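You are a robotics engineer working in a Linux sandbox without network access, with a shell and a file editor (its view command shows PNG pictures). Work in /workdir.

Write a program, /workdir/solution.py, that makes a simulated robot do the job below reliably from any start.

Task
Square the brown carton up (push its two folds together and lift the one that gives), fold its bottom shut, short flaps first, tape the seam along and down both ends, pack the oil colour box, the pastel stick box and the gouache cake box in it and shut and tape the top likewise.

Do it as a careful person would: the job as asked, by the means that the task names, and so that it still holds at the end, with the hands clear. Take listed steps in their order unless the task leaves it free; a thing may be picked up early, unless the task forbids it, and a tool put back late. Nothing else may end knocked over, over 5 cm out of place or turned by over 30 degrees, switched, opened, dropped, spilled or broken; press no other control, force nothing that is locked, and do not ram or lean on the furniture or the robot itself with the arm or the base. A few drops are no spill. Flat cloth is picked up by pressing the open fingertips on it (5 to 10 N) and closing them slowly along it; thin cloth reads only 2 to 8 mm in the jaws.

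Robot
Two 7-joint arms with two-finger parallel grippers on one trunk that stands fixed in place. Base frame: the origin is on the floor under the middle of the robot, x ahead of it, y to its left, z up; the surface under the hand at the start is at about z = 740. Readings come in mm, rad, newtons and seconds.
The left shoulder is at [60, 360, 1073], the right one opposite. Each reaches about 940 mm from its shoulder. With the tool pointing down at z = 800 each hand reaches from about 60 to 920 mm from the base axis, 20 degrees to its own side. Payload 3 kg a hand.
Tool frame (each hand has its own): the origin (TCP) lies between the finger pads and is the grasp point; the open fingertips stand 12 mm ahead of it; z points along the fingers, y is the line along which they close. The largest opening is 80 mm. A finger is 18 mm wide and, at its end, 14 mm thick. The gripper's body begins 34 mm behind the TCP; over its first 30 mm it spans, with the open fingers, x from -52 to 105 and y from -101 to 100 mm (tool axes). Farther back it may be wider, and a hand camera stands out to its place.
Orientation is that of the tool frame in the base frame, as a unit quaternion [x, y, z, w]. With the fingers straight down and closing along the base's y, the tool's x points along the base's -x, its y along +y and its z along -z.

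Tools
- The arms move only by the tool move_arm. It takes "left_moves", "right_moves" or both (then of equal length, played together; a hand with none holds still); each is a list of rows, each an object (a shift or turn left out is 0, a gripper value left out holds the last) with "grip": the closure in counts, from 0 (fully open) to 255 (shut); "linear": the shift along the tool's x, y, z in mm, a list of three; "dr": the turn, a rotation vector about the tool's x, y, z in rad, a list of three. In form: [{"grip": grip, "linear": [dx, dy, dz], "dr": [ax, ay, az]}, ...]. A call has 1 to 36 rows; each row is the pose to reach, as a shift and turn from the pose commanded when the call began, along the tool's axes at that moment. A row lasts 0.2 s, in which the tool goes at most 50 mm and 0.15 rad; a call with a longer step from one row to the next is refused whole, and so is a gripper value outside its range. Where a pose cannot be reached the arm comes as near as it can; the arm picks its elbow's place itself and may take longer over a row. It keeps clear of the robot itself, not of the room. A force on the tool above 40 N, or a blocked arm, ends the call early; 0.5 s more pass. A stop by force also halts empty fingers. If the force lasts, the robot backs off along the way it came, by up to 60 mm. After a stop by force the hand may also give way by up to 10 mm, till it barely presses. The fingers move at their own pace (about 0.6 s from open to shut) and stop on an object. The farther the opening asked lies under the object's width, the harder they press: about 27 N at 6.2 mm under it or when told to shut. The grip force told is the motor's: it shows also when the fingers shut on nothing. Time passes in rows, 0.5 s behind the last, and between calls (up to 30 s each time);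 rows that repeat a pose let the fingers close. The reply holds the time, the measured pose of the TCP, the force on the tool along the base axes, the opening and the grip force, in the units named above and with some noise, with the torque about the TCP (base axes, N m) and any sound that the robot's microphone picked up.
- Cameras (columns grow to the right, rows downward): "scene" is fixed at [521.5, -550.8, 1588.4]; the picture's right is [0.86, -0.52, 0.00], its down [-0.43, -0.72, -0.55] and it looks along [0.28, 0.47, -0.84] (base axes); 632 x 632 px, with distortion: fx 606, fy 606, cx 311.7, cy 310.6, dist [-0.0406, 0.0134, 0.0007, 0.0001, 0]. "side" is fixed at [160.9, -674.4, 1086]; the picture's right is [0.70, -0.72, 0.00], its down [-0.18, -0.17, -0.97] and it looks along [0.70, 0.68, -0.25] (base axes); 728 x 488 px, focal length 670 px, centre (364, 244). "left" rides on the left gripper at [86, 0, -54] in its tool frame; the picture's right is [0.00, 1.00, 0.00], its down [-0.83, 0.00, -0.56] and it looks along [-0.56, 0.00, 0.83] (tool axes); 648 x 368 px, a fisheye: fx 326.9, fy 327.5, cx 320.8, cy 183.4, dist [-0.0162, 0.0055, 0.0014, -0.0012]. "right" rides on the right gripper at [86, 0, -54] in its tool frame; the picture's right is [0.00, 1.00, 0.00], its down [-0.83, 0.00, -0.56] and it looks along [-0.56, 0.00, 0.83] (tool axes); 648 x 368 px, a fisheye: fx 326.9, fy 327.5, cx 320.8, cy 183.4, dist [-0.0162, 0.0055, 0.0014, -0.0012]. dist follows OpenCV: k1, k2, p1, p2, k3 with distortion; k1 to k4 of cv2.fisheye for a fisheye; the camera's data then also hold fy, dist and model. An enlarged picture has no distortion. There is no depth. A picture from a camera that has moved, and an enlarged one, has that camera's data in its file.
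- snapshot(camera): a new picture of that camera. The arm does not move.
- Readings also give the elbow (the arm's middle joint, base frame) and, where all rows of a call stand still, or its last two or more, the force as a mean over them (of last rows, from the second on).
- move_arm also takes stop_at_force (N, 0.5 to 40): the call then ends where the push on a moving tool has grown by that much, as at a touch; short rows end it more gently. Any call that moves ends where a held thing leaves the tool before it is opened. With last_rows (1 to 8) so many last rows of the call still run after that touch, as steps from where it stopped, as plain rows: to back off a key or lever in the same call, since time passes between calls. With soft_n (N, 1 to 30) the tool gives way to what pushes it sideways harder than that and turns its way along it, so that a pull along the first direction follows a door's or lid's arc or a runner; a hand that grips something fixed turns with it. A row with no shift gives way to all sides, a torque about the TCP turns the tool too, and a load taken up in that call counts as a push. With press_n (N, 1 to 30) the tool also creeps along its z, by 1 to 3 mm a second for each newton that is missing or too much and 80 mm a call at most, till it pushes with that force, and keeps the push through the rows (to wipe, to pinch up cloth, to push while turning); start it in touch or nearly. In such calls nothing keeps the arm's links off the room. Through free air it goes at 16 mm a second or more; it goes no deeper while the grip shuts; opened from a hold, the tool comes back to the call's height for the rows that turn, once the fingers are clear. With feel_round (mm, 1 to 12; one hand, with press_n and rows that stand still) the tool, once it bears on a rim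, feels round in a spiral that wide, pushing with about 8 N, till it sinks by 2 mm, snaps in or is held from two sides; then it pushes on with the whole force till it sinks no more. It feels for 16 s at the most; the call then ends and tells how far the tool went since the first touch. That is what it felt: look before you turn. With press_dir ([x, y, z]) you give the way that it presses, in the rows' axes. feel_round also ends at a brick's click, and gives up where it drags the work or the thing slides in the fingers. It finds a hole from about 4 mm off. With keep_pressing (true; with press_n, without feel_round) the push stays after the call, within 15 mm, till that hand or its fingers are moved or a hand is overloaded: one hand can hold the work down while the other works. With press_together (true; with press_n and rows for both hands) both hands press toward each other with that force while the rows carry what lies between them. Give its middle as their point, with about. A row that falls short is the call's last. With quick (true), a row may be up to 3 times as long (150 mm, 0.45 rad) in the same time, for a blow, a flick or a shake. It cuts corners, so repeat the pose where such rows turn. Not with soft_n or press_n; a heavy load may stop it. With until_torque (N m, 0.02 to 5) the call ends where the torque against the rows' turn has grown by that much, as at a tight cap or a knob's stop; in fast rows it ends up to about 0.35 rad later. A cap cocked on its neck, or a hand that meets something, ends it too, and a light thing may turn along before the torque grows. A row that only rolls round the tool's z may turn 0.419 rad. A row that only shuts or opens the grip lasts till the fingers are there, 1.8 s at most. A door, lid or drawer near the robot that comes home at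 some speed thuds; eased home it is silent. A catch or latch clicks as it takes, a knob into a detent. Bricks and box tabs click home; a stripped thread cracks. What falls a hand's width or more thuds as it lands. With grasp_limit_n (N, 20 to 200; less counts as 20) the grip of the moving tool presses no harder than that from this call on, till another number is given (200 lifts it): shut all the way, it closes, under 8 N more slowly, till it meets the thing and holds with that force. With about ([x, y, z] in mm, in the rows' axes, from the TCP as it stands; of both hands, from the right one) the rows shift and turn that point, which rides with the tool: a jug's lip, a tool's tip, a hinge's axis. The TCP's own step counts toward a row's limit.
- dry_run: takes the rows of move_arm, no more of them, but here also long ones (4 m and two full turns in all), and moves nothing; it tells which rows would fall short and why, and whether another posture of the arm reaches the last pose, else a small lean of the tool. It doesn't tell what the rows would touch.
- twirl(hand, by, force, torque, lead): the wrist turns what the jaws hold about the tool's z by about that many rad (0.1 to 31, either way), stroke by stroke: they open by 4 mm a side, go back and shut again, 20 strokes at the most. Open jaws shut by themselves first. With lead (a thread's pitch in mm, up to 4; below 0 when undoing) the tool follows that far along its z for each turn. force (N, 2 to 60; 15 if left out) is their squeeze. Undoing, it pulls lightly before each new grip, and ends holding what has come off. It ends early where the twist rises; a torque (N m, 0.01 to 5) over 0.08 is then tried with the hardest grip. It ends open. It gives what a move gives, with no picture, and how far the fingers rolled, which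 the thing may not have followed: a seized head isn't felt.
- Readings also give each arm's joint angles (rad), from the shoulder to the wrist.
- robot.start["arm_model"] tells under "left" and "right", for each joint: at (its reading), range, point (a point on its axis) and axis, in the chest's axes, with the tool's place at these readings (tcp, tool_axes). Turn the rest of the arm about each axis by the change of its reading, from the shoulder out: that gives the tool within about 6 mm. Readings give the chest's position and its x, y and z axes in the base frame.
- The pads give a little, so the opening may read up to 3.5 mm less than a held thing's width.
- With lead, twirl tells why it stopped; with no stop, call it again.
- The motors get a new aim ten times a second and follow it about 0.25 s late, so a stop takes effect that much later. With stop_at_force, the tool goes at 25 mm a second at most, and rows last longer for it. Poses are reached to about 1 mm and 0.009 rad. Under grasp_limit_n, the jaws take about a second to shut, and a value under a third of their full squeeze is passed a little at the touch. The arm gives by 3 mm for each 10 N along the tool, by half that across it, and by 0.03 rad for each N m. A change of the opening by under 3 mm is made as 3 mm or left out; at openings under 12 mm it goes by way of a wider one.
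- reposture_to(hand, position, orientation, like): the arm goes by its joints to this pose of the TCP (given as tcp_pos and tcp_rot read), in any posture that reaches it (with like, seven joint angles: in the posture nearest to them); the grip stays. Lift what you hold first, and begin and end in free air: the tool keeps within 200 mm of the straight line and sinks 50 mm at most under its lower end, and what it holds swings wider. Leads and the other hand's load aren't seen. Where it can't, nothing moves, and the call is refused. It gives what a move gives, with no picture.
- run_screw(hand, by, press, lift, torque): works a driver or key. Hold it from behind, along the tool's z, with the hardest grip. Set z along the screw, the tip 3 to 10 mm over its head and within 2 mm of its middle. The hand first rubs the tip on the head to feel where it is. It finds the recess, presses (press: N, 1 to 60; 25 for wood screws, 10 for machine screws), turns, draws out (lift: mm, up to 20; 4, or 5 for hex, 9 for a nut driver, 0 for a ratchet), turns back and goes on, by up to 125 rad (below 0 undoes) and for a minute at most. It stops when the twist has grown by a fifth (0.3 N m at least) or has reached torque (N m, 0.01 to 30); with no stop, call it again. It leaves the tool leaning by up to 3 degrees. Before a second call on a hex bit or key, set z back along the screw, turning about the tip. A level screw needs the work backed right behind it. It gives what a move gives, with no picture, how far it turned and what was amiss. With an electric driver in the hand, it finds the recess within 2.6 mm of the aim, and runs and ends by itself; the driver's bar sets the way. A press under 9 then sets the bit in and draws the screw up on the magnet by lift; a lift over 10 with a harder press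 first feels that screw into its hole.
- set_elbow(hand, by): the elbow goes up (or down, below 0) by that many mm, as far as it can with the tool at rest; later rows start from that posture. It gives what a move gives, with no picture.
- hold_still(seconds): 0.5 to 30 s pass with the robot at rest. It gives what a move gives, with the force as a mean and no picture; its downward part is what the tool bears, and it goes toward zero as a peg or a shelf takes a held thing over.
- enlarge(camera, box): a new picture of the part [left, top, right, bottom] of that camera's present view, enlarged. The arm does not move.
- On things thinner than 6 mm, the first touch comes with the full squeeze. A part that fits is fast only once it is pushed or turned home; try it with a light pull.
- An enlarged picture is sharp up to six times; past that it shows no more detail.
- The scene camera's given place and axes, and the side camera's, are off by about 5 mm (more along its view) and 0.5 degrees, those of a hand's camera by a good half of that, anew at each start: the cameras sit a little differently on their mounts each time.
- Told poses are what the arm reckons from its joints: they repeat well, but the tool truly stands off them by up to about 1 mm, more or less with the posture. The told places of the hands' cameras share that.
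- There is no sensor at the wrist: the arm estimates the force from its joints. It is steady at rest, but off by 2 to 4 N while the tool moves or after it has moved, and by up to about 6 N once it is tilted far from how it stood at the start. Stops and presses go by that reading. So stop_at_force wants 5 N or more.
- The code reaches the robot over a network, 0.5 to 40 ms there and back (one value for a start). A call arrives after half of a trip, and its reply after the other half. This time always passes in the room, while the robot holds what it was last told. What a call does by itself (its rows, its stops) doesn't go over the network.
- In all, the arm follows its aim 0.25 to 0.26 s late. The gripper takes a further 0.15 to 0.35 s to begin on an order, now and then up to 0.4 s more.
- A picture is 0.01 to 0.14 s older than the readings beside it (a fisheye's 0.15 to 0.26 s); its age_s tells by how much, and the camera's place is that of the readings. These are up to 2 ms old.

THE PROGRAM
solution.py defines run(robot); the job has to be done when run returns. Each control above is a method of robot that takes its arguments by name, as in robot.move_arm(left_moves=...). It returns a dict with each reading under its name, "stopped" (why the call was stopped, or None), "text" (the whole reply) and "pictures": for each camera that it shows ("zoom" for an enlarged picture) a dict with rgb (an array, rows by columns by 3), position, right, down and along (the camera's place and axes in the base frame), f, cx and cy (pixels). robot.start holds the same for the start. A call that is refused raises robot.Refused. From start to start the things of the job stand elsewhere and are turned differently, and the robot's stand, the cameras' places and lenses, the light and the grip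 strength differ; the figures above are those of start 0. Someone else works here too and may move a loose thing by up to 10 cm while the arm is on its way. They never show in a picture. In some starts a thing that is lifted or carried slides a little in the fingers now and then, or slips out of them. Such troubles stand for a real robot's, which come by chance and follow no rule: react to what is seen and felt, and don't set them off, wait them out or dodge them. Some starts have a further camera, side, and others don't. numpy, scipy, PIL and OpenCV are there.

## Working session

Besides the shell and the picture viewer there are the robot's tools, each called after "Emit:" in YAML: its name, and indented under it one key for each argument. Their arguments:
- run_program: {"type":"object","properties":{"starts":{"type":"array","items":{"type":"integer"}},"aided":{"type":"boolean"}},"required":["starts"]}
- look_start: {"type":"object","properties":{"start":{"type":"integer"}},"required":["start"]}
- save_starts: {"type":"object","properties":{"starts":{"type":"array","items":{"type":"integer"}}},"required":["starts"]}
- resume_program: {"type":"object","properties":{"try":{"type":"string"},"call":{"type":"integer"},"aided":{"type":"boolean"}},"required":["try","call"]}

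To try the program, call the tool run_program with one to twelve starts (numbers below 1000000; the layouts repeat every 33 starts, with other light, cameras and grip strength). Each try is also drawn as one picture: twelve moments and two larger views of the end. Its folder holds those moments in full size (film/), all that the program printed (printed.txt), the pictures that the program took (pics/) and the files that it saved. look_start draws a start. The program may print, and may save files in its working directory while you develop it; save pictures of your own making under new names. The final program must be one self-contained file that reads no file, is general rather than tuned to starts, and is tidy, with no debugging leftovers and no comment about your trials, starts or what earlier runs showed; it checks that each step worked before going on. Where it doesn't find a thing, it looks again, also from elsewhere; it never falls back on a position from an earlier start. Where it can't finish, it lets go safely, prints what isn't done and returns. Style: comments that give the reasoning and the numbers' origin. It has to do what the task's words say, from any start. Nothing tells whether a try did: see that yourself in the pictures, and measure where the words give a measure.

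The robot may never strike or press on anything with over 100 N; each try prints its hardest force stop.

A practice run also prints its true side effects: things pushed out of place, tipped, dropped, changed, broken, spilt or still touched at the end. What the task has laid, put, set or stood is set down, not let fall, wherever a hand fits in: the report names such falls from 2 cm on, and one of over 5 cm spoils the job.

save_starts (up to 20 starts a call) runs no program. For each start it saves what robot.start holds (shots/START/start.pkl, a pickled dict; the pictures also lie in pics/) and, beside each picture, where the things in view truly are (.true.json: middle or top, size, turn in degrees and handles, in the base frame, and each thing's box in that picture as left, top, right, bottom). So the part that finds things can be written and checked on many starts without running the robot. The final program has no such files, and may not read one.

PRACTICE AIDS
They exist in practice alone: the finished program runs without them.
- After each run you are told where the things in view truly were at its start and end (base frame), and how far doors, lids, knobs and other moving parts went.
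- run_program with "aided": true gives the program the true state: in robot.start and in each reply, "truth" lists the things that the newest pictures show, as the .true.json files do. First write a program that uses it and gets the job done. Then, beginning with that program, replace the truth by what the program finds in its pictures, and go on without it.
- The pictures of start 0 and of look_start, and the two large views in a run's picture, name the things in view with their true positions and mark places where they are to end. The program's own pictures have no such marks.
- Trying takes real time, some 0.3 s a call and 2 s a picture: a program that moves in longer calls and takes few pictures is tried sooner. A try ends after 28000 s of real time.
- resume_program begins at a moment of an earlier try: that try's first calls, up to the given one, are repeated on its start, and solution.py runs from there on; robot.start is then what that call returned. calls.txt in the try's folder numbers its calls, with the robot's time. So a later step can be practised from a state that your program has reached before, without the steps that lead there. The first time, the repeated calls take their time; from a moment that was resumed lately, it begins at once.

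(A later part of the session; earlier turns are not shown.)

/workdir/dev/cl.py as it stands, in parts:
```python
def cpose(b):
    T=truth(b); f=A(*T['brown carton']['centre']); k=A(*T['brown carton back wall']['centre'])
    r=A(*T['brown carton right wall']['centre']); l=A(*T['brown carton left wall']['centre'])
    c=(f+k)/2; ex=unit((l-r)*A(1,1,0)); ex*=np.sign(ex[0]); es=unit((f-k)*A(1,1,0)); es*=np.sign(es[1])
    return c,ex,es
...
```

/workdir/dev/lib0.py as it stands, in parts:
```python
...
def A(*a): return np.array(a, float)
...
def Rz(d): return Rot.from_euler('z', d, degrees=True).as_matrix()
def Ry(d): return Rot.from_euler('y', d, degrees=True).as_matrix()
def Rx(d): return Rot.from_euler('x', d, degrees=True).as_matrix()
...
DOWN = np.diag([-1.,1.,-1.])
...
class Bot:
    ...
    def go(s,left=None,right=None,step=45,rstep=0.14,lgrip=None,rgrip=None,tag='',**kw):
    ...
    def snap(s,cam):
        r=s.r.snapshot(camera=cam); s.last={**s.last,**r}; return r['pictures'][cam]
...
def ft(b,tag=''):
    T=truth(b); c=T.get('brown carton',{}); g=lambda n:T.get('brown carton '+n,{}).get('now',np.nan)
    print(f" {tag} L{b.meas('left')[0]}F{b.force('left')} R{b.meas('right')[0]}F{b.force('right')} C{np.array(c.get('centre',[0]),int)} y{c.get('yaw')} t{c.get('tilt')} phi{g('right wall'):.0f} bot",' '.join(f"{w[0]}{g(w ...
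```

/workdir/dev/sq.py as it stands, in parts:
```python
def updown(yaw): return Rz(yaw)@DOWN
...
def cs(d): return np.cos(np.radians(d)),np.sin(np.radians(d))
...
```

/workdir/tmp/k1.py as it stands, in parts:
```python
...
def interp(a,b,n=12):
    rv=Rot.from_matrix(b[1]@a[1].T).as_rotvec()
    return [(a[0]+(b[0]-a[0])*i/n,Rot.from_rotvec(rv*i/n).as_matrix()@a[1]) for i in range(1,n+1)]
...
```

```bash
cd /workdir; cat dev/lib0.py dev/sq.py dev/cl.py dev/e1.py; cat dev/mk.sh dev/last.sh
```

```text
import numpy as np, time, cv2, os
from scipy.spatial.transform import Rotation as Rot, Slerp
from PIL import Image
np.set_printoptions(precision=1, suppress=True, linewidth=160)
def A(*a): return np.array(a, float)
def unit(v): v=np.asarray(v,float); return v/np.linalg.norm(v)
def Rz(d): return Rot.from_euler('z', d, degrees=True).as_matrix()
def Ry(d): return Rot.from_euler('y', d, degrees=True).as_matrix()
def Rx(d): return Rot.from_euler('x', d, degrees=True).as_matrix()
def Rax(ax,d): return Rot.from_rotvec(unit(ax)*np.radians(d)).as_matrix()
DOWN = np.diag([-1.,1.,-1.])
def frame(z, x=None, y=None):
    z=unit(z)
    if x is not None:
        x=unit(np.asarray(x,float)-z*np.dot(x,z)); y=np.cross(z,x)
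    else:
        y=unit(np.asarray(y,float)-z*np.dot(y,z)); x=np.cross(y,z)
    return np.column_stack([x,y,z])
class Bot:
    def __init__(s, robot):
        s.r=robot; s.last=robot.start
        s.cmd={h:s.meas(h) for h in ('left','right')}
        s.n=0
    def meas(s,h):
        return np.array(s.last[h+'_tcp_pos'],float), Rot.from_quat(s.last[h+'_tcp_rot']).as_matrix()
    def force(s,h): return np.array(s.last[h+'_contact_force'],float)
    def path(s,h,way,step,rstep):
        p,R=s.cmd[h]; out=[]
        for q,Q in way:
            q=p if q is None else np.asarray(q,float); Q=R if Q is None else Q
            rv=Rot.from_matrix(Q@R.T).as_rotvec()
            n=max(1,int(np.ceil(max(np.linalg.norm(q-p)/step,np.linalg.norm(rv)/rstep)-1e-6)))
            for i in range(1,n+1):
                out.append((p+(q-p)*i/n, Rot.from_rotvec(rv*i/n).as_matrix()@R))
            p,R=q,Q
        return out
    def rows(s,h,poses,grip=None):
        p0,R0=s.cmd[h]; rows=[]
        for p,R in poses:
            r={'linear':[float(v) for v in R0.T@(p-p0)],'dr':[float(v) for v in Rot.from_matrix(R0.T@R).as_rotvec()]}
            if grip is not None: r['grip']=int(grip)
            rows.append(r)
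        return rows
    def go(s,left=None,right=None,step=45,rstep=0.14,lgrip=None,rgrip=None,tag='',**kw):
        W={h:w for h,w in (('left',left),('right',right)) if w is not None}
        if len(W)==2 and len(left)==len(right):
            P={h:[] for h in W}; cur=dict(s.cmd)
            for k in range(len(left)):
                nx={h:(cur[h][0] if W[h][k][0] is None else np.asarray(W[h][k][0],float), cur[h][1] if W[h][k][1] is None else W[h][k][1]) for h in W}
                rv={h:Rot.from_matrix(nx[h][1]@cur[h][1].T).as_rotvec() for h in W}
                m=max(1,int(np.ceil(max(max(np.linalg.norm(nx[h][0]-cur[h][0])/step,np.linalg.norm(rv[h])/rstep) for h in W)-1e-6)))
                for h in W:
                    P[h]+=[(cur[h][0]+(nx[h][0]-cur[h][0])*i/m,Rot.from_rotvec(rv[h]*i/m).as_matrix()@cur[h][1]) for i in range(1,m+1)]
                cur.update(nx)
        else:
            P={h:s.path(h,w,step,rstep) for h,w in W.items()}
        n=max(len(v) for v in P.values())
        for h in P: P[h]=P[h]+[P[h][-1]]*(n-len(P[h]))
        for i in range(0,n,36):
            a={h+'_moves':s.rows(h,P[h][i:i+36],lgrip if h=='left' else rgrip) for h in P}
            t0=time.time()
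            s.last=s.r.move_arm(**a,**kw)
            for h in P: s.cmd[h]=P[h][i:i+36][-1]
            if s.last['stopped'] or 'out of reach' in s.last['text']:
                for h in P: s.cmd[h]=s.meas(h)
                break
        if tag is not None: s.say(tag,list(P))
        return s.last
    def say(s,tag,hs=('left','right')):
        o=f"[{s.last['t']:.1f}] {tag}"
        for h in hs:
            p,R=s.meas(h)
            o+=f" | {h[0]} p{p} e{p-s.cmd[h][0]} a{np.degrees(np.linalg.norm(Rot.from_matrix(R@s.cmd[h][1].T).as_rotvec())):.1f} F{s.force(h)} o{s.last[h+'_opening']}"
        if s.last['stopped']: o+=' STOP '+str(s.last['stopped'])[8:75]
        for l in s.last['text'].split('\n'):
            if not l.startswith(('t:','left_','right_','chest','left joints','right joints','stopped in')): o+=' // '+l[:200]
        print(o)
    def grip(s,h,g,tag='grip',**kw):
        s.last=s.r.move_arm(**{h+'_moves':[{'grip':int(g)}]},**kw); s.say(tag,[h])
    def snap(s,cam):
        r=s.r.snapshot(camera=cam); s.last={**s.last,**r}; return r['pictures'][cam]
    def zoom(s,cam,box):
        r=s.r.enlarge(camera=cam,box=[int(b) for b in box]); return r['pictures']['zoom']

    def wait(s,t): s.last=s.r.hold_still(seconds=t)
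    def q(s,h): return np.array(s.last[h+'_joint angles'])
    def repo(s,h,p,R,like=None,tag='repo'):
        a=dict(hand=h,position=[float(v) for v in p],orientation=[float(v) for v in Rot.from_matrix(R).as_quat()])
        if like is not None: a['like']=[float(v) for v in like]
        s.last=s.r.reposture_to(**a); s.cmd[h]=(np.asarray(p,float),R); s.say(tag,[h])
def tr(b,full=False):
    T={t['name']:t for t in b.last.get('truth',[])} if isinstance(b.last.get('truth',[]),list) else {t['name']:t for t in b.last['truth']['things']}
    o=''
    for n,t in sorted(T.items()):
        if 'left wall' in n or 'back wall' in n: continue
        if n=='brown carton': o+=f"C{t['centre']} y{t['yaw']} t{t['tilt']} "
        elif n=='red tape gun': o+=f"G{t['centre']} y{t['yaw']} t{t['tilt']} "
        elif 'now' in t: o+=''.join(w[0] for w in n.split()[2:])+f"={t['now']:.0f} "
    print('   T:',o)
    return T
def truth(b):
    t=b.last.get('truth',[]); t=t if isinstance(t,list) else t['things']
    return {x['name']:x for x in t}
def fs(b,tag=''):
    T=truth(b); c=T.get('brown carton',{}); w=T.get('brown carton right wall',{})
    print(f"  {tag} Lp{b.meas('left')[0]} F{b.force('left')} Rp{b.meas('right')[0]} F{b.force('right')} C{c.get('centre')} t{c.get('tilt')} rw{w.get('now')}", b.last['stopped'] or '')
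def gs(b,tag):
    T=truth(b); g=T.get('red tape gun',{}); p,R=b.meas('right')
    rel=R.T@(np.array(g['centre'])-p) if g else None
    print(f" {tag} p{p} F{b.force('right')} M{np.round(b.last['right_moment'],2).tolist()} o{b.last['right_opening']} g{b.last['right_grasp_force']} rel{rel} t{g.get('tilt')}", (b.last['stopped'] or '')[:70], [l for l in b.last['text'].split('\n') if not l.startswith(('t:','left','right_','right joints','chest','stopped'))] or '')

def ft(b,tag=''):
    T=truth(b); c=T.get('brown carton',{}); g=lambda n:T.get('brown carton '+n,{}).get('now',np.nan)
    print(f" {tag} L{b.meas('left')[0]}F{b.force('left')} R{b.meas('right')[0]}F{b.force('right')} C{np.array(c.get('centre',[0]),int)} y{c.get('yaw')} t{c.get('tilt')} phi{g('right wall'):.0f} bot",' '.join(f"{w[0]}{g(w+' bottom flap'):.0f}" for w in ('right','left','back','front')),'top',' '.join(f"{g(w+' top flap'):.0f}" for w in ('right','left','back','front')),(b.last['stopped'] or '')[:70],*[l[:150] for l in b.last['text'].split('\n') if not l.startswith(('t:','left_','left j','right_','right j','chest','stopped'))])
def updown(yaw): return Rz(yaw)@DOWN
def wrap(a,c=0,per=360): return (a-c+per/2)%per-per/2+c
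def cs(d): return np.cos(np.radians(d)),np.sin(np.radians(d))
def look(b,cam,P,half=60):
    c=b.snap(cam); u=project(c,P); b.zoom(cam,[u[0]-half,u[1]-half,u[0]+half,u[1]+half])
def square(b,xc,y0):
    yc=y0-110; yr=y0-260; Z=743.6
    RL=updown(-90); RR=updown(90)
    yl=y0+110+3; yR=yr-3
    def lp(phi,tau,ahead,inter):
        c,sn=cs(phi); R=Rx(-tau)@RL
        corner=A(xc,yc+220*c,Z+220*sn)+3.6*R[:,0]
        return corner-R[:,2]*ahead+R[:,0]*(9-inter),R
    def rf(i,z=753): return A(xc,yR-9.5+i,z),RR
    b.go(left=[lp(0,0,9.4,13)],right=[rf(13)],step=5,tag='squeeze')
    b.go(left=[lp(*a) for a in ((4,0,9,13),(8,0,9,12),(16,0,9,6),(28,0,9,4),(36,0,9,4))],right=[rf(i) for i in (13,12,6,4,4)],step=10,tag=None); fs(b,'cracked')
    b.go(left=[lp(*a) for a in ((28,0,9,3),(16,0,9,2),(8,0,9,0),(3,0,9,-12))],right=[rf(i) for i in (3,2,0,-10)],step=12,tag=None); fs(b,'rest')
    b.go(left=[lp(1,0,9,-40)],right=[rf(-10,800),rf(16,800),rf(16,775)],tag=None)
    b.go(right=[rf(16,760)],step=6,tag=None); fs(b,'pressed')
    look(b,'side',A(xc,yl,760),100)
    R=Rx(-20)@RL
    b.go(left=[(A(xc,yl+30,756),R),(A(xc,yl+4,756),R)],step=10,tag=None); fs(b,'under')
    b.go(right=[rf(16,790),rf(-10,790),rf(-10),rf(0)],step=15,tag=None); fs(b,'block')
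    look(b,'side',A(xc,yl,760),100)
def cpose(b):
    T=truth(b); f=A(*T['brown carton']['centre']); k=A(*T['brown carton back wall']['centre'])
    r=A(*T['brown carton right wall']['centre']); l=A(*T['brown carton left wall']['centre'])
    c=(f+k)/2; ex=unit((l-r)*A(1,1,0)); ex*=np.sign(ex[0]); es=unit((f-k)*A(1,1,0)); es*=np.sign(es[1])
    return c,ex,es
def peek(b):
    b.snap('side'); b.snap('scene'); b.snap('side')
def short(b,h,zh):
    sg=1 if h=='left' else -1
    def geo():
        c,ex,es=cpose(b); hp=c-sg*ex*112+es*sg*33; hp[2]=zh
        return hp,sg*np.cross(es,(0,0,1)),updown(-90*sg+np.degrees(np.arctan2(ex[1],ex[0]))),ex
    hp,n,R,ex=geo()
    def P(th,i=None,r=75,back=4):
        c,s=cs(th); i=np.interp(th,[20,45],[3,0]) if i is None else i
        return hp+n*(r*s-1.8*c-back)+A(0,0,r*c+1.8*s+12.5-i),R
    g={h[0]+'grip':255}
    b.go(**{h:[P(0,-40),P(0,-5)]},**g,tag=None)
    b.go(**{h:[P(0)]+[P(t) for t in (7,14,22,30,45,60,75,90)]},step=8,tag=None); ft(b,'90')
    b.go(**{h:[P(t,-3) for t in (75,60,45)]+[P(45,-20)]},step=20,tag=None); ft(b,'up')
    hp,n,R,ex=geo(); q=hp+sg*ex*(21+14)
    b.go(**{h:[(q+A(0,0,85),R),(q+A(0,0,50),R)]},tag=None)
    b.go(**{h:[(q+A(0,0,-3),R)]},step=10,tag=None); ft(b,'deep')
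    b.go(**{h:[(q+A(0,0,130),R)]},tag=None); ft(b,'up')
def close(b,zl):
    b.go(right=[(A(700,-150,zl+130),updown(90))],left=[(A(560,200,zl+150),updown(-90))],tag=None)
    short(b,'right',zl-4)
    b.go(right=[(A(680,-300,zl+130),updown(90))],tag=None); b.snap('side')
    short(b,'left',zl-4); b.snap('side')
    c,ex,ey=cpose(b); c[2]=zl; yaw=np.degrees(np.arctan2(ex[1],ex[0])); Y=Rz(yaw)
    def W(x,y,z): return c+Y@A(x,y,z)
    RL=Y@updown(-90)
    b.go(left=[(W(0,33,120),RL),(W(0,33,65),RL)],lgrip=0,tag=None)
    b.go(left=[(W(0,33,9),RL)],step=12,tag=None); ft(b,'hold')
    c,ex,ey=cpose(b); c[2]=zl; yaw=np.degrees(np.arctan2(ex[1],ex[0])); Y=Rz(yaw)
    RR=Y@Rx(45)@updown(90)
    def B(th,gap=0,r=55):
        co,s=cs(th); n=A(0,-co,s); u=A(0,s,co); e=np.interp(th,[35,55],[9,-9])
        return W(*(A(45,-77,0)+u*r+n*(1.8+gap)))-RR[:,2]*12+RR[:,0]*e,RR
    b.go(right=[B(0,70),B(0,12)],tag=None); ft(b,'pre')
    b.go(right=[B(t) for t in (0,15,30,45)],step=10,tag=None); ft(b,'45')
    b.go(right=[B(t) for t in (60,75,85)]+[B(90,-2)],step=10,tag=None); ft(b,'90'); b.snap('side')
    RL=Y@DOWN
    def L(th,gap=0,r=55):
        co,s=cs(th); n=A(0,co,s); u=A(0,-s,co)
        return W(*(A(-80,77,0)+u*r+n*(1.8+gap)+A(0,-20,12.5))),RL
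    b.go(left=[(W(0,33,110),None),(W(-80,75,125),RL)],lgrip=127,tag=None); ft(b,'left up')
    b.go(left=[L(0,15)],tag=None)
    b.go(left=[L(t) for t in (0,15,30,45)],step=10,tag=None); ft(b,'45')
    b.go(left=[L(t) for t in (60,75,85)]+[L(90,-3)],step=10,tag=None); ft(b,'90'); b.snap('side')
    p,R=b.cmd['right']
    b.go(right=[(p-R[:,2]*120,R)],tag=None); ft(b,'right off'); b.snap('side')
def run(robot):
    b=Bot(robot); b.snap('side'); b.snap('right')
    close(b,912)
#!/bin/bash
cd /workdir; cat "$@" > solution.py; python3 -m py_compile solution.py
#!/bin/bash
# montage of the newest run's own pictures: last.sh cols width [grep pattern]
cd /workdir; d=$(ls -d runs/* | sort -V | tail -1); cd $d/pics; python3 /workdir/dev/mont.py /workdir/tmp/a.png $1 $2 $(ls *.png | grep -v ^000 | grep -E "${3:-.}"); date
```

```bash
cd /workdir; cat dev/kin.py dev/cam.py dev/env.py dev/mont.py; cat runs/026_start23/calls.txt | tail -40; cat runs/026_start23/printed.txt; ls runs/026_start23 runs/026_start23/*/
```

```text
class Kin:
    def __init__(s, start, h):
        m=start['arm_model'][h]
        C=np.array(start['chest axes'],float).T; c=np.array(start['chest position'],float)
        s.at=np.array(m['at']); s.lo,s.hi=np.array(m['range']).T
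        s.pt=np.array(m['point'])@C.T+c; s.ax=np.array([unit(a) for a in m['axis']])@C.T
        s.p0=C@np.array(m['tcp'])+c
        s.R0=Rot.from_matrix(C@np.array(m['tool_axes']).T).as_matrix()
    def fk(s,q):
        Rs=Rot.from_rotvec(s.ax*(np.asarray(q)-s.at)[:,None]).as_matrix()
        R=np.eye(3); t=np.zeros(3); P=np.zeros((7,3)); W=np.zeros((7,3))
        for i in range(7):
            P[i]=R@s.pt[i]+t; W[i]=R@s.ax[i]
            R=R@Rs[i]; t=P[i]-R@s.pt[i]
        return R@s.p0+t, R@s.R0, P, W
    def ik(s,p,R,q0,it=60,margin=0.03):
        q=np.array(q0,float)
        for k in range(it):
            pp,RR,P,W=s.fk(q)
            e=np.r_[(p-pp)/300, Rot.from_matrix(R@RR.T).as_rotvec()]
            if np.linalg.norm(e)<1e-3: return q,0.
            J=np.vstack([np.cross(W,pp-P).T/300,W.T])
            n=np.linalg.norm(e)
            if n>0.4: e=e*0.4/n
            free=np.ones(7)
            for _ in range(3):
                Jf=J*free
                dq=Jf.T@np.linalg.solve(Jf@Jf.T+1e-3*np.eye(6),e)
                bad=((q+dq>s.hi-margin)&(dq>0))|((q+dq<s.lo+margin)&(dq<0))
                if not bad.any(): break
                free[bad]=0
            q=np.clip(q+dq,s.lo+margin,s.hi-margin)
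        return q,n*300
def project(c,P):
    P=np.asarray(P,float); d=P-np.asarray(c['position'])
    x=d@np.asarray(c['right']); y=d@np.asarray(c['down']); z=d@np.asarray(c['along'])
    fy=c.get('fy',c['f']); k=c.get('dist')
    if c.get('model')=='fisheye':
        r=np.hypot(x,y)+1e-9; th=np.arctan2(r,z); t2=th*th
        g=th*(1+t2*(k[0]+t2*(k[1]+t2*(k[2]+t2*k[3]))))/r
        u,v=x*g,y*g
    else:
        z=np.maximum(z,1e-3); u,v=x/z,y/z
        if k is not None:
            r2=np.minimum(u*u+v*v,2); g=1+r2*(k[0]+r2*(k[1]+r2*k[4]))
            u,v=u*g+2*k[2]*u*v+k[3]*(r2+2*u*u), v*g+k[2]*(r2+2*v*v)+2*k[3]*u*v
    return np.stack([c['f']*u+c['cx'],fy*v+c['cy']],-1)
def ortho(c,o,ex,ey,w,h,res=1.):
    # picture of the plane through o: columns along ex, rows along ey, centred on o
    j,i=np.meshgrid((np.arange(int(w/res))+.5)*res-w/2,(np.arange(int(h/res))+.5)*res-h/2)
    uv=project(c,np.asarray(o,float)+j[...,None]*np.asarray(ex,float)+i[...,None]*np.asarray(ey,float)).astype(np.float32)
    return cv2.remap(c['rgb'],uv[...,0],uv[...,1],cv2.INTER_LINEAR)
def loadpic(f):
    import json
    c=json.load(open(f+'.json')); c['rgb']=np.array(Image.open(f+'.png').convert('RGB')); return c
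def grid(im,w,h,res,stepmm=10,off=(0,0)):
    im=im.copy()
    for x in np.arange(np.ceil((off[0]-w/2)/stepmm)*stepmm,off[0]+w/2,stepmm):
        X=int(round((x-off[0]+w/2)/res-.5)); cv2.line(im,(X,0),(X,im.shape[0]),(0,255,255) if x%50==0 else (90,140,140),1)
        if x%50==0 or stepmm<10 and x%10==0: cv2.putText(im,str(int(x)),(X+2,12),0,0.4,(255,255,0))
    for y in np.arange(np.ceil((off[1]-h/2)/stepmm)*stepmm,off[1]+h/2,stepmm):
        Y=int(round((y-off[1]+h/2)/res-.5)); cv2.line(im,(0,Y),(im.shape[1],Y),(0,255,255) if y%50==0 else (90,140,140),1)
        if y%50==0 or stepmm<10 and y%10==0: cv2.putText(im,str(int(y)),(2,Y-2),0,0.4,(255,255,0))
    return im
def campose(pos, along, right):
    a=unit(along); r=unit(np.asarray(right,float)-a*np.dot(right,a)); d=np.cross(a,r)
    Ct=np.column_stack([[0,1,0],unit([-0.827,0,-0.562]),unit([-0.562,0,0.827])])
    R=np.column_stack([r,d,a])@Ct.T
    return np.asarray(pos,float)-R@A(86,0,-54), R
import pickle,json,glob,sys
for f in ['lib0','kin','cam']: exec(open(f'/workdir/dev/{f}.py').read())
def start(s): return pickle.load(open(f'/workdir/shots/{s}/start.pkl','rb'))
import sys
from PIL import Image, ImageDraw
# usage: mont.py out cols width files...
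out,cols,w=sys.argv[1],int(sys.argv[2]),int(sys.argv[3]); fs=sys.argv[4:]
ims=[Image.open(f).convert('RGB') for f in fs]
ims=[i.resize((w,int(i.height*w/i.width)),Image.LANCZOS) for i in ims]
rows=[ims[i:i+cols] for i in range(0,len(ims),cols)]
H=sum(max(i.height for i in r) for r in rows)
W=Image.new('RGB',(cols*w,H)); y=0; k=0
for r in rows:
    for j,i in enumerate(r):
        W.paste(i,(j*w,y)); ImageDraw.Draw(W).text((j*w+3,y+3),fs[k].split('/')[-1][:-4],fill=(255,255,0)); k+=1
    y+=max(i.height for i in r)
W.save(out); print(W.size)
58 84.6 s move_arm
59 84.6 s snapshot
60 85.8 s move_arm
61 86.8 s move_arm
62 86.9 s snapshot
63 88.0 s move_arm
64 88.9 s move_arm
65 88.9 s snapshot
66 88.9 s snapshot
67 88.9 s snapshot
68 88.9 s snapshot
69 92.0 s move_arm
70 93.3 s move_arm
71 98.0 s move_arm
72 99.5 s move_arm
73 100.7 s move_arm
74 102.3 s move_arm
75 103.5 s move_arm
76 105.1 s move_arm
77 105.1 s snapshot
78 106.8 s move_arm
79 111.5 s move_arm
80 113.0 s move_arm
81 113.9 s move_arm
82 115.6 s move_arm
83 116.7 s move_arm
84 116.7 s snapshot
85 118.0 s move_arm
86 119.5 s move_arm
87 121.7 s move_arm
88 123.8 s move_arm
89 126.0 s move_arm
90 126.0 s snapshot
91 129.5 s move_arm
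92 130.4 s move_arm
93 132.5 s move_arm
94 134.3 s move_arm
95 134.3 s snapshot
96 135.4 s move_arm
97 135.4 s snapshot
 90 L[ 558.9  199.8 1063.7]F[-0.1 -1.1  1.3] R[672.1 -86.2 922.9]F[1.6 1.2 4. ] C[653  25 864] y171.0 t90 phi88 bot r0 l89 b-1 f-2 top 0 0 0 1 
 up L[ 559.   199.8 1063.7]F[-0.2 -0.7  1.3] R[695.3 -90.9 994.3]F[0.3 0.6 1.8] C[653  25 864] y171.0 t90 phi87 bot r0 l44 b-1 f-2 top 0 0 0 1 
 deep L[ 558.7  199.8 1063.8]F[-0.2 -0.8  1.3] R[707.6 -94.3 908.5]F[ 1.5 -0.3 10.5] C[656  26 864] y170.0 t90 phi87 bot r0 l120 b-1 f-2 top 0 0 0 1 
 up L[ 559.2  199.7 1063.6]F[ 0.5 -0.9  0.5] R[ 707.7  -94.9 1037. ]F[-0.8  2.1  0.4] C[656  26 864] y170.0 t90 phi87 bot r0 l60 b-1 f-2 top 0 0 0 1 
 90 L[604.2 -14.2 925.3]F[ 0.4 -1.1  2. ] R[ 680.  -300.3 1041.6]F[-0.6  0.9  2.8] C[655  25 864] y170.0 t90 phi88 bot r88 l60 b-1 f-2 top 0 0 1 1 
 up L[581.5  -8.7 997. ]F[ 1.3 -0.3 -0.3] R[ 680.1 -300.2 1041.5]F[-1.1  0.9  2.3] C[656  25 864] y170.0 t90 phi87 bot r43 l60 b-1 f-2 top 0 0 1 1 
 deep L[568.8  -5.5 911. ]F[-2.9  0.1 11.5] R[ 679.9 -300.2 1041.8]F[-1.2  1.6  1.9] C[652  25 864] y170.0 t90 phi87 bot r116 l60 b-1 f-2 top 0 0 1 1 
 up L[ 569.1   -4.7 1040.6]F[ 1.5  1.  -0.4] R[ 680.2 -300.3 1041.5]F[-1.7  1.3  2.5] C[651  26 864] y170.0 t90 phi87 bot r58 l60 b-1 f-1 top 0 0 1 1 
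 hold L[638.3 -16.9 924. ]F[ 0.1 -0.4  4.1] R[ 680.  -300.2 1041.7]F[-1.6  1.7  2.5] C[647  27 864] y170.0 t90 phi87 bot r89 l89 b-1 f-1 top 0 0 1 1 
 pre L[638.4 -17.1 924.2]F[ 0.3 -1.   3.9] R[ 657.9 -160.   968.3]F[ 1.5 -0.9  2.6] C[647  27 864] y170.0 t90 phi87 bot r89 l89 b-1 f-1 top 0 0 1 1 
 45 L[638.4 -16.5 924.2]F[0.6 2.7 4.4] R[ 668.4 -105.1  961.6]F[ 1.7 -4.4  5.2] C[644  58 864] y177.0 t90 phi87 bot r89 l89 b11 f2 top 0 0 -2 6 
 90 L[639.5 -14.1 925.1]F[1.7 7.9 5.5] R[672.8 -85.2 926.5]F[  0.4 -10.4   3.9] C[641  85 864] y-179.0 t90 phi87 bot r88 l88 b-0 f19 top 0 0 -3 2 
 left up L[ 564.1   39.5 1039.5]F[ 1.1 -0.6  1. ] R[671.5 -79.8 925.3]F[1.5 0.  2.4] C[631  92 864] y-176.0 t90 phi88 bot r58 l87 b-1 f5 top 0 0 -2 2 
 45 L[553.5 -16.  967.5]F[ 0.1 -0.2  1.7] R[671.4 -79.8 925.5]F[ 1.3 -0.9  1.7] C[631  92 864] y-176.0 t90 phi88 bot r58 l87 b-1 f5 top 0 0 -2 2 
 90 L[554.2 -36.  951.3]F[-0.1 -0.1  3.2] R[672.7 -82.6 925.1]F[ 1.8 -0.5  2.9] C[617  85 864] y-171.0 t90 phi89 bot r63 l72 b-1 f4 top 0 0 0 1 stopped in row 6 (left hand): the force on the tool passed its limit a stops so far: 1, the hardest at 49 N
 right off L[554.3 -35.  951.6]F[ 0.9 -0.1  3.1] R[ 658.  -165.6 1009.4]F[0.  0.4 2.6] C[617  85 864] y-171.0 t90 phi89 bot r62 l72 b-1 f4 top 0 0 0 1  stops so far: 1, the hardest at 49 N
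runs/026_start23:
calls.txt
film
film.png
pics
printed.txt
solution.py

runs/026_start23/film/:
00_89s.png
01_98s.png
02_98s.png
03_103s.png
04_111s.png
05_111s.png
06_118s.png
07_118s.png
08_126s.png
09_134s.png
10_134s.png
11_135s.png

runs/026_start23/pics/:
087_right.json
087_right.png
088_side.json
088_side.png
089_right.json
089_right.png
100_side.json
100_side.png
108_side.json
108_side.png
116_side.json
116_side.png
122_side.json
122_side.png
124_side.json
124_side.png
```

```bash
cd /workdir; cat runs/020_start23/solution.py | tail -40; echo ------; tail -40 runs/023_start23/solution.py; cat shots/23/pics/*scene*.true.json | head -150
```

```text
    def lp(phi,tau,ahead,inter):
        c,sn=cs(phi); R=Rx(-tau)@RL
        corner=A(xc,yc+220*c,Z+220*sn)+3.6*R[:,0]
        return corner-R[:,2]*ahead+R[:,0]*(9-inter),R
    def rf(i,z=753): return A(xc,yR-9.5+i,z),RR
    b.go(left=[lp(0,0,9.4,13)],right=[rf(13)],step=5,tag='squeeze')
    b.go(left=[lp(*a) for a in ((4,0,9,13),(8,0,9,12),(16,0,9,6),(28,0,9,4),(36,0,9,4))],right=[rf(i) for i in (13,12,6,4,4)],step=10,tag=None); fs(b,'cracked')
    b.go(left=[lp(*a) for a in ((28,0,9,3),(16,0,9,2),(8,0,9,0),(3,0,9,-12))],right=[rf(i) for i in (3,2,0,-10)],step=12,tag=None); fs(b,'rest')
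    b.go(left=[lp(1,0,9,-40)],right=[rf(-10,800),rf(16,800),rf(16,775)],tag=None)
    b.go(right=[rf(16,760)],step=6,tag=None); fs(b,'pressed')
    look(b,'side',A(xc,yl,760),100)
    R=Rx(-20)@RL
    b.go(left=[(A(xc,yl+30,756),R),(A(xc,yl+4,756),R)],step=10,tag=None); fs(b,'under')
    b.go(right=[rf(16,790),rf(-10,790),rf(-10),rf(0)],step=15,tag=None); fs(b,'block')
    look(b,'side',A(xc,yl,760),100)
def run(robot):
    b=Bot(robot); b.snap('side')
    X=661; yb=-16
    def pose(a,c,i):
        bl=max(0,c-28); br=max(0,a-28)
        a=np.radians(a); c=np.radians(c)
        RL=Rx(-bl)@Rz(-90)@DOWN; RR=Rx(br)@Rz(90)@DOWN
        Lf=A(X,yb+220*np.cos(a),743.5+220*np.sin(a)); Rf=A(X,yb-150*np.cos(c),743.5+150*np.sin(c))
        u=unit(Lf-Rf)
        return (Lf+RL@A(12,0,-9.5)-u*i,RL),(Rf+RR@A(12,0,-6)+u*i,RR)
    def sym(th):
        t=np.radians(th); d=np.sqrt(220**2+150**2+2*220*150*np.cos(t))
        a=np.degrees(np.arcsin(150*np.sin(t)/d)); return a,th-a
    def go(L,tag,step=10):
        P=[pose(*l) for l in L]; b.go(left=[p[0] for p in P],right=[p[1] for p in P],step=step,tag=None); fs(b,tag)
    go([(0,1,13)],'sq',5)
    go([(4,1,13),(8,6,10),(*sym(30),6),(*sym(60),4),(*sym(90),3)],'90')
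    go([(*sym(105),2)],'105')
    go([(*sym(120),2)],'120')
    go([(*sym(130),2)],'130')
    b.snap('side')
    b.wait(2); fs(b,'held')
    for i in (-5,-12,-20,-28,-36,-45,-55,-70):
        go([(*sym(130),i)],f'i{i}',5)
    b.wait(3); fs(b,'rest'); b.snap('side')
------
    R=np.column_stack([r,d,a])@Ct.T
    return np.asarray(pos,float)-R@A(86,0,-54), R
def updown(yaw): return Rz(yaw)@DOWN
def wrap(a,c=0,per=360): return (a-c+per/2)%per-per/2+c
def cs(d): return np.cos(np.radians(d)),np.sin(np.radians(d))
def look(b,cam,P,half=60):
    c=b.snap(cam); u=project(c,P); b.zoom(cam,[u[0]-half,u[1]-half,u[0]+half,u[1]+half])
def square(b,xc,y0):
    yc=y0-110; yr=y0-260; Z=743.6
    RL=updown(-90); RR=updown(90)
    yl=y0+110+3; yR=yr-3
    def lp(phi,tau,ahead,inter):
        c,sn=cs(phi); R=Rx(-tau)@RL
        corner=A(xc,yc+220*c,Z+220*sn)+3.6*R[:,0]
        return corner-R[:,2]*ahead+R[:,0]*(9-inter),R
    def rf(i,z=753): return A(xc,yR-9.5+i,z),RR
    b.go(left=[lp(0,0,9.4,13)],right=[rf(13)],step=5,tag='squeeze')
    b.go(left=[lp(*a) for a in ((4,0,9,13),(8,0,9,12),(16,0,9,6),(28,0,9,4),(36,0,9,4))],right=[rf(i) for i in (13,12,6,4,4)],step=10,tag=None); fs(b,'cracked')
    b.go(left=[lp(*a) for a in ((28,0,9,3),(16,0,9,2),(8,0,9,0),(3,0,9,-12))],right=[rf(i) for i in (3,2,0,-10)],step=12,tag=None); fs(b,'rest')
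    b.go(left=[lp(1,0,9,-40)],right=[rf(-10,800),rf(16,800),rf(16,775)],tag=None)
    b.go(right=[rf(16,760)],step=6,tag=None); fs(b,'pressed')
    look(b,'side',A(xc,yl,760),100)
    R=Rx(-20)@RL
    b.go(left=[(A(xc,yl+30,756),R),(A(xc,yl+4,756),R)],step=10,tag=None); fs(b,'under')
    b.go(right=[rf(16,790),rf(-10,790),rf(-10),rf(0)],step=15,tag=None); fs(b,'block')
    look(b,'side',A(xc,yl,760),100)
def run(robot):
    b=Bot(robot); b.snap('side')
    R1=frame((1,0,0),x=(0,-1,0))
    b.go(left=[(A(600,300,960),None),(A(560,400,1050),DOWN)],right=[(A(661,-130,960),None),(A(500,-60,940),Ry(-45)@updown(90)),(A(490,70,882),R1)],rgrip=100,tag='pre')
    b.go(right=[(A(565,70,881),R1)],tag='at'); b.snap('side')
    b.grip('right',255,grasp_limit_n=20); tr(b)
    b.go(right=[(A(565,70,960),R1)],tag='lift'); tr(b); b.snap('side')
    b.go(right=[(A(600,50,1020),Ry(45)@R1),(A(660,0,1020),Ry(90)@R1)],tag='turn'); tr(b); b.snap('side')
    b.go(right=[(A(630,-140,1020),DOWN)],tag='yaw'); T=tr(b); b.snap('side')
    b.go(right=[(A(630,-140,975),DOWN)],tag='low',step=15); T=tr(b)
    b.go(right=[(A(630,-140,962),DOWN)],tag='low',step=5); T=tr(b); b.snap('side')
    b.grip('right',150)
    b.go(right=[(A(630,-140,1050),DOWN)],tag='up'); b.snap('side'); b.snap('right'); T=tr(b)
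    for n,t in T.items(): print(n,t['centre'])
{"time_s": 0.0, "things": [{"name": "brown carton", "centre": [675.0, -85.0, 742.0], "size": [220.0, 96.0, 4.0], "yaw": -90.0, "tilt": 0, "foot_top_z": [740.0, 743.0]}, {"name": "oil colour box", "centre": [626.0, 223.0, 755.0], "size": [125.0, 52.0, 30.0], "yaw": 42.0, "tilt": 0, "foot_top_z": [740.0, 770.0], "box": [183, 222, 236, 271]}, {"name": "brown carton inside", "top": [633.0, -85.0, 818.0], "size": [208.0, 138.0], "yaw": -90.0}, {"name": "pastel stick box", "centre": [867.0, 157.0, 753.0], "size": [95.0, 50.0, 26.0], "yaw": 64.0, "tilt": 0, "foot_top_z": [740.0, 766.0], "box": [314, 216, 339, 251]}, {"name": "gouache cake box", "centre": [730.0, 188.0, 751.0], "size": [110.0, 44.0, 22.0], "yaw": -84.0, "tilt": 0, "foot_top_z": [740.0, 762.0], "box": [241, 228, 284, 263]}, {"name": "brown carton back bottom flap", "centre": [589.0, -235.0, 751.0], "handles": [[559.0, -271.0, 751.0]], "moves": "turns", "axis": [0.0, -1.0, 0.0], "pivot": [627.0, -235.0, 751.0], "now": 0.0, "shut_open": [90.0, 0.0], "box": [235, 357, 338, 480]}, {"name": "brown carton front bottom flap", "centre": [589.0, -85.0, 742.0], "handles": [[559.0, -49.0, 742.0]], "moves": "turns", "axis": [0.0, 1.0, 0.0], "pivot": [627.0, -85.0, 742.0], "now": 0.0, "shut_open": [90.0, 0.0], "box": [207, 319, 276, 405]}, {"name": "brown carton back wall", "centre": [675.0, -235.0, 751.0], "moves": "turns", "axis": [-1.0, 0.0, 0.0], "pivot": [675.0, -345.0, 749.0], "now": 178.0, "shut_open": [90.0, 0.0], "box": [276, 337, 398, 461]}, {"name": "brown carton right bottom flap", "centre": [593.0, -270.0, 744.0], "handles": [[563.0, -246.0, 744.0]], "moves": "turns", "axis": [0.0, 1.0, -0.03], "pivot": [631.0, -270.0, 744.0], "now": -0.0, "shut_open": [90.0, 0.0], "box":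 [292, 459, 338, 480]}, {"name": "brown carton left bottom flap", "centre": [593.0, -50.0, 748.0], "handles": [[563.0, -74.0, 749.0]], "moves": "turns", "axis": [0.0, -1.0, 0.03], "pivot": [631.0, -50.0, 748.0], "now": 0.0, "shut_open": [90.0, 0.0], "box": [209, 305, 278, 370]}, {"name": "brown carton right wall", "centre": [675.0, -270.0, 744.0], "moves": "turns", "axis": [-1.0, 0.0, 0.0], "pivot": [675.0, -195.0, 743.0], "now": 2.0, "shut_open": [90.0, 0.0], "box": [341, 436, 395, 461]}, {"name": "brown carton left wall", "centre": [675.0, -50.0, 748.0], "moves": "turns", "axis": [-1.0, 0.0, 0.0], "pivot": [675.0, -125.0, 749.0], "now": 2.0, "shut_open": [90.0, 0.0], "box": [246, 290, 326, 355]}, {"name": "brown carton back top flap", "centre": [761.0, -235.0, 751.0], "handles": [[791.0, -235.0, 751.0]], "moves": "turns", "axis": [0.0, 1.0, 0.0], "pivot": [723.0, -235.0, 751.0], "now": 0.0, "shut_open": [90.0, 0.0], "box": [329, 325, 438, 433]}, {"name": "brown carton front top flap", "centre": [761.0, -85.0, 742.0], "handles": [[791.0, -85.0, 742.0]], "moves": "turns", "axis": [0.0, -1.0, 0.0], "pivot": [723.0, -85.0, 742.0], "now": 0.0, "shut_open": [90.0, 0.0], "box": [327, 281, 363, 338]}, {"name": "brown carton right top flap", "centre": [757.0, -270.0, 744.0], "handles": [[787.0, -270.0, 744.0]], "moves": "turns", "axis": [0.0, -1.0, 0.03], "pivot": [719.0, -270.0, 744.0], "now": -0.0, "shut_open": [90.0, 0.0], "box": [397, 416, 435, 433]}, {"name": "brown carton left top flap", "centre": [757.0, -50.0, 748.0], "handles": [[787.0, -50.0, 748.0]], "moves": "turns", "axis": [0.0, 1.0, -0.03], "pivot": [719.0, -50.0, 748.0], "now": 0.0, "shut_open": [90.0, 0.0], "box": [291, 280, 362, 337]}]}
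```

View /workdir/runs/026_start23/film.png

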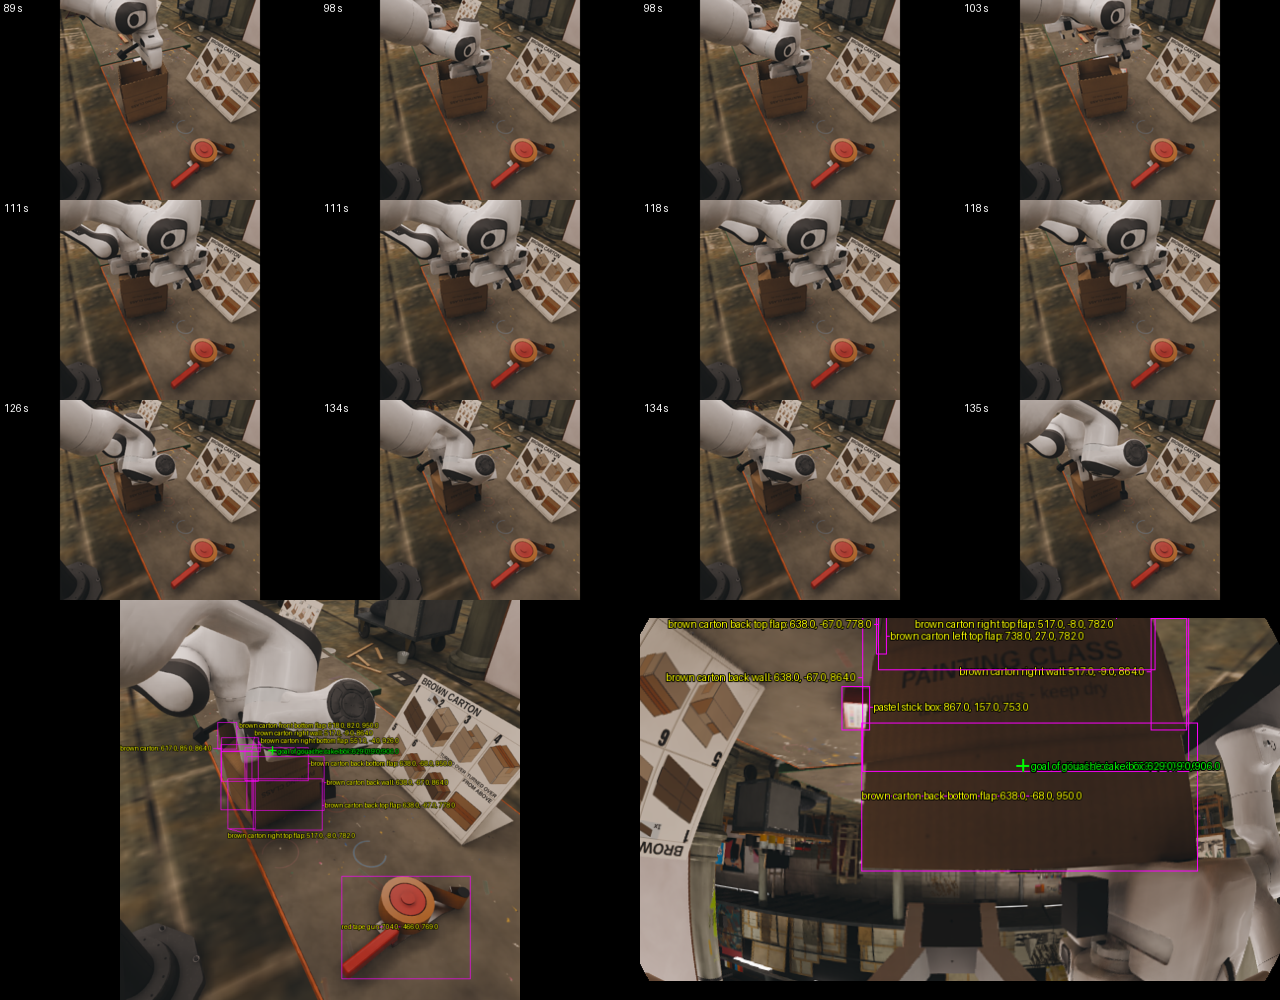

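View /workdir/start0/pics/000_scene.png

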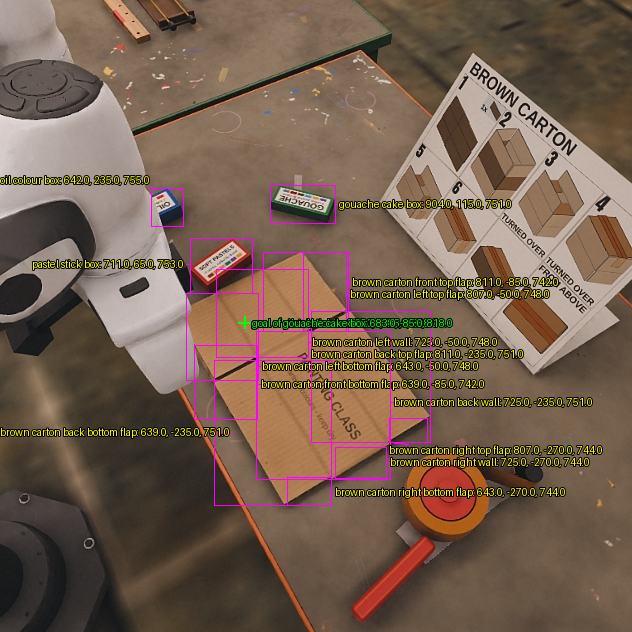

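```bash
cd /workdir; cat > dev/e1.py <<'EOF'
def run(robot):
    b=Bot(robot); b.snap('side'); b.snap('right'); zl=912
    c,ex,ey=cpose(b); c[2]=zl; yaw=np.degrees(np.arctan2(ex[1],ex[0])); Y=Rz(yaw); print(c,yaw)
    def W(x,y,z): return c+Y@A(x,y,z)
    RR=Y@Rx(45)@updown(90)
    def B(th,gap=0,x=40):
        co,s=cs(th); n=A(0,-co,s); u=A(0,s,co); r=np.interp(th,[0,45],[80,56])
        e=9
        if th>45: r,e=38,-9
        return W(*(A(x,-75,0)+u*r+n*(1.8+gap)))-RR[:,2]*12+RR[:,0]*e,RR
    b.go(right=[B(0,70),B(0,15)],tag=None); ft(b,'pre')
    for t in (0,10,20,30,45):
        b.go(right=[B(t)],step=6,tag=None); ft(b,str(t))
    b.snap('side')
    RL=Y@Ry(-30)@DOWN
    b.go(left=[(W(0,40,110),None)],tag=None); ft(b,'left up')
    b.go(right=[B(t) for t in (60,75,85)]+[B(90,-4)],step=10,tag=None); ft(b,'90'); b.snap('side')
    c,ex,ey=cpose(b); c[2]=zl; yaw=np.degrees(np.arctan2(ex[1],ex[0])); Y=Rz(yaw); print(c,yaw)
    RL=Y@Ry(-30)@DOWN
    def L(th,gap=0,r=55):
        co,s=cs(th); n=A(0,co,s); u=A(0,-s,co)
        return W(*(A(-92,75,0)+u*r+n*(1.8+gap)+A(0,-20,0)))-RL[:,2]*12-RL[:,0]*9,RL
    b.go(left=[(W(-60,120,150),Y@updown(-45)),(W(-100,140,110),RL)],lgrip=127,tag=None); ft(b,'left round')
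    b.go(left=[L(0,65),L(0,60)],tag=None)
    b.go(left=[L(0,54)],step=10,tag=None); ft(b,'0')
    b.snap('side'); b.snap('scene'); b.snap('left')
EOF
dev/mk.sh dev/lib0.py dev/kin.py dev/cam.py dev/sq.py dev/cl.py dev/e1.py
```

```text
(no output)
```

Emit:
resume_program:
  try: "026_start23"
  call: 86
  aided: true

```text
start 23: the program ran to its end; ended at 135 s after 18 calls; force stops 0; side effects: cp carton back bottom is still touched; cp carton front bottom is still touched; picture: runs/027_start23/film.png
truly, at the start (base frame, mm): brown carton middle [675.0, -85.0, 742.0], turned -90.0 degrees; oil colour box middle [626.0, 223.0, 755.0], turned 42.0 degrees; brown carton inside top [633.0, -85.0, 818.0], turned -90.0 degrees; pastel stick box middle [867.0, 157.0, 753.0], turned 64.0 degrees; gouache cake box middle [730.0, 188.0, 751.0], turned -84.0 degrees; brown carton back bottom flap middle [589.0, -235.0, 751.0], turned to 0.0 degrees (shut 90.0, open 0.0); brown carton front bottom flap middle [589.0, -85.0, 742.0], turned to 0.0 degrees (shut 90.0, open 0.0); brown carton back wall middle [675.0, -235.0, 751.0], turned to 178.0 degrees (shut 90.0, open 0.0); brown carton right bottom flap middle [593.0, -270.0, 744.0], turned to -0.0 degrees (shut 90.0, open 0.0); brown carton left bottom flap middle [593.0, -50.0, 748.0], turned to 0.0 degrees (shut 90.0, open 0.0); brown carton right wall middle [675.0, -270.0, 744.0], turned to 2.0 degrees (shut 90.0, open 0.0); brown carton left wall middle [675.0, -50.0, 748.0], turned to 2.0 degrees (shut 90.0, open 0.0); brown carton back top flap middle [761.0, -235.0, 751.0], turned to 0.0 degrees (shut 90.0, open 0.0); brown carton front top flap middle [761.0, -85.0, 742.0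], turned to 0.0 degrees (shut 90.0, open 0.0); brown carton right top flap middle [757.0, -270.0, 744.0], turned to -0.0 degrees (shut 90.0, open 0.0); brown carton left top flap middle [757.0, -50.0, 748.0], turned to 0.0 degrees (shut 90.0, open 0.0)
truly, at the end (base frame, mm): brown carton middle [640.0, 77.0, 864.0], turned 178.0 degrees; oil colour box middle [800.0, 385.0, 755.0], turned 0.0 degrees; pastel stick box middle [867.0, 157.0, 753.0], turned 64.0 degrees; gouache cake box middle [817.0, 289.0, 751.0], turned 0.0 degrees; brown carton back bottom flap middle [631.0, -74.0, 950.0], turned to 3.9 degrees (shut 90.0, open 0.0); brown carton back wall middle [631.0, -76.0, 864.0], turned to 91.4 degrees (shut 90.0, open 0.0); brown carton front bottom flap middle [640.0, 75.0, 950.0], turned to 3.0 degrees (shut 90.0, open 0.0); brown carton left bottom flap middle [714.0, -2.0, 927.0], turned to 59.8 degrees (shut 90.0, open 0.0); brown carton right bottom flap middle [559.0, 3.0, 922.0], turned to 68.8 degrees (shut 90.0, open 0.0); brown carton left wall middle [747.0, -4.0, 864.0], turned to 88.6 degrees (shut 90.0, open 0.0); brown carton back top flap middle [631.0, -77.0, 778.0], turned to -0.3 degrees (shut 90.0, open 0.0); brown carton right wall middle [524.0, 5.0, 864.0], turned to 88.6 degrees (shut 90.0, open 0.0); brown carton left top flap middle [747.0, -4.0, 782.0], turned to 0.1 degrees (shut 90.0, open 0.0); brown carton front top flap middle [640.0, 76.0, 778.0], turned to 1.0 degrees (shut 90.0, open 0.0); brown carton right top flap middle [524.0, 5.0, 782.0], turned to 0.1 degrees (shut 90.0, open 0.0); red tape gun middle [704.0, -466.0, 769.0], turned 10.0 degrees
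truly, parts that move: brown carton back bottom flap turns from 90 (shut) to 0 (open) degrees: 0 at the start, -1.3 to 18.9 on the way, 3.9 at the end; brown carton front bottom flap turns from 90 (shut) to 0 (open) degrees: 0 at the start, -1.5 to 3 on the way, 3 at the end; brown carton back wall turns from 90 (shut) to 0 (open) degrees: 178 at the start, 91 to 178 on the way, 91.4 at the end; brown carton right bottom flap turns from 90 (shut) to 0 (open) degrees: -0 at the start, -0 to 115.5 on the way, 68.8 at the end; brown carton left bottom flap turns from 90 (shut) to 0 (open) degrees: 0 at the start, 0 to 119.7 on the way, 59.8 at the end; brown carton right wall turns from 90 (shut) to 0 (open) degrees: 2 at the start, 2 to 89 on the way, 88.6 at the end; brown carton left wall turns from 90 (shut) to 0 (open) degrees: 2 at the start, 2 to 89 on the way, 88.6 at the end; brown carton back top flap turns from 90 (shut) to 0 (open) degrees: 0 at the start, -2.5 to 0.9 on the way, -0.3 at the end
[631. -48. 912.] -9.546766921403842
 pre L[638.5 -17.3 924.3]F[ 1.  -0.8  3.3] R[ 653.5 -159.7  994.3]F[ 1.3 -1.2  2.3] C[647  27 864] y170.0 t90 phi87 bot r89 l89 b-1 f-1 top 0 0 1 1 
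 0 L[638.5 -17.2 924.2]F[ 1.  -0.8  3.6] R[ 656.  -145.4  993.6]F[-0.3 -0.7  4.2] C[647  27 864] y170.0 t90 phi87 bot r89 l89 b-1 f-1 top 0 0 1 1 
 10 L[638.6 -17.  924.2]F[1.5 0.1 3.6] R[ 658.1 -133.2  993.1]F[ 0.2 -2.2 13.9] C[647  27 864] y170.0 t90 phi87 bot r89 l89 b7 f-1 top 0 0 1 1 
 20 L[638.3 -17.1 924.2]F[1.2 0.4 3.3] R[ 660.5 -122.1  986.7]F[ 0.2 -2.4 15.3] C[647  27 864] y170.0 t90 phi87 bot r89 l89 b19 f-1 top 0 0 1 1 
 30 L[638.4 -17.  924.1]F[0.9 1.5 3.8] R[ 661.3 -114.3  972.3]F[-0.5 -3.9  7.6] C[645  43 864] y175.0 t90 phi87 bot r89 l89 b15 f-1 top 0 0 -0 3 
 45 L[638.4 -16.9 924. ]F[0.4 1.5 4.2] R[ 662.7 -108.   957.5]F[ 1.6 -3.5  9.2] C[645  55 864] y176.0 t90 phi87 bot r89 l89 b13 f-0 top 0 0 -2 4 
 left up L[ 636.8   -9.4 1021.8]F[ 0.2 -0.1 -0.3] R[ 662.2 -106.   955. ]F[ 1.1 -0.4  3.7] C[642  64 864] y175.0 t90 phi89 bot r70 l60 b5 f1 top 0 0 -1 2 
 90 L[ 637.    -9.1 1021.6]F[0.  0.1 0. ] R[664.8 -93.3 924.8]F[0.1 0.4 2.9] C[642  79 864] y176.0 t90 phi89 bot r69 l60 b5 f1 top 0 0 -1 2 
[636.    2.5 912. ] -3.5923298462493265
 left round L[ 544.   147.9 1020.4]F[1.  0.2 1.6] R[665.  -93.3 925. ]F[0.5 0.  1.3] C[642  79 864] y176.0 t90 phi89 bot r69 l60 b5 f1 top 0 0 -1 2 
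 0 L[551.4 118.3 980.8]F[-0.7  3.2  3.7] R[665.3 -94.6 925.1]F[ 1.7 -1.1  1.8] C[640  77 864] y178.0 t90 phi89 bot r69 l60 b4 f3 top 0 0 -0 1
```

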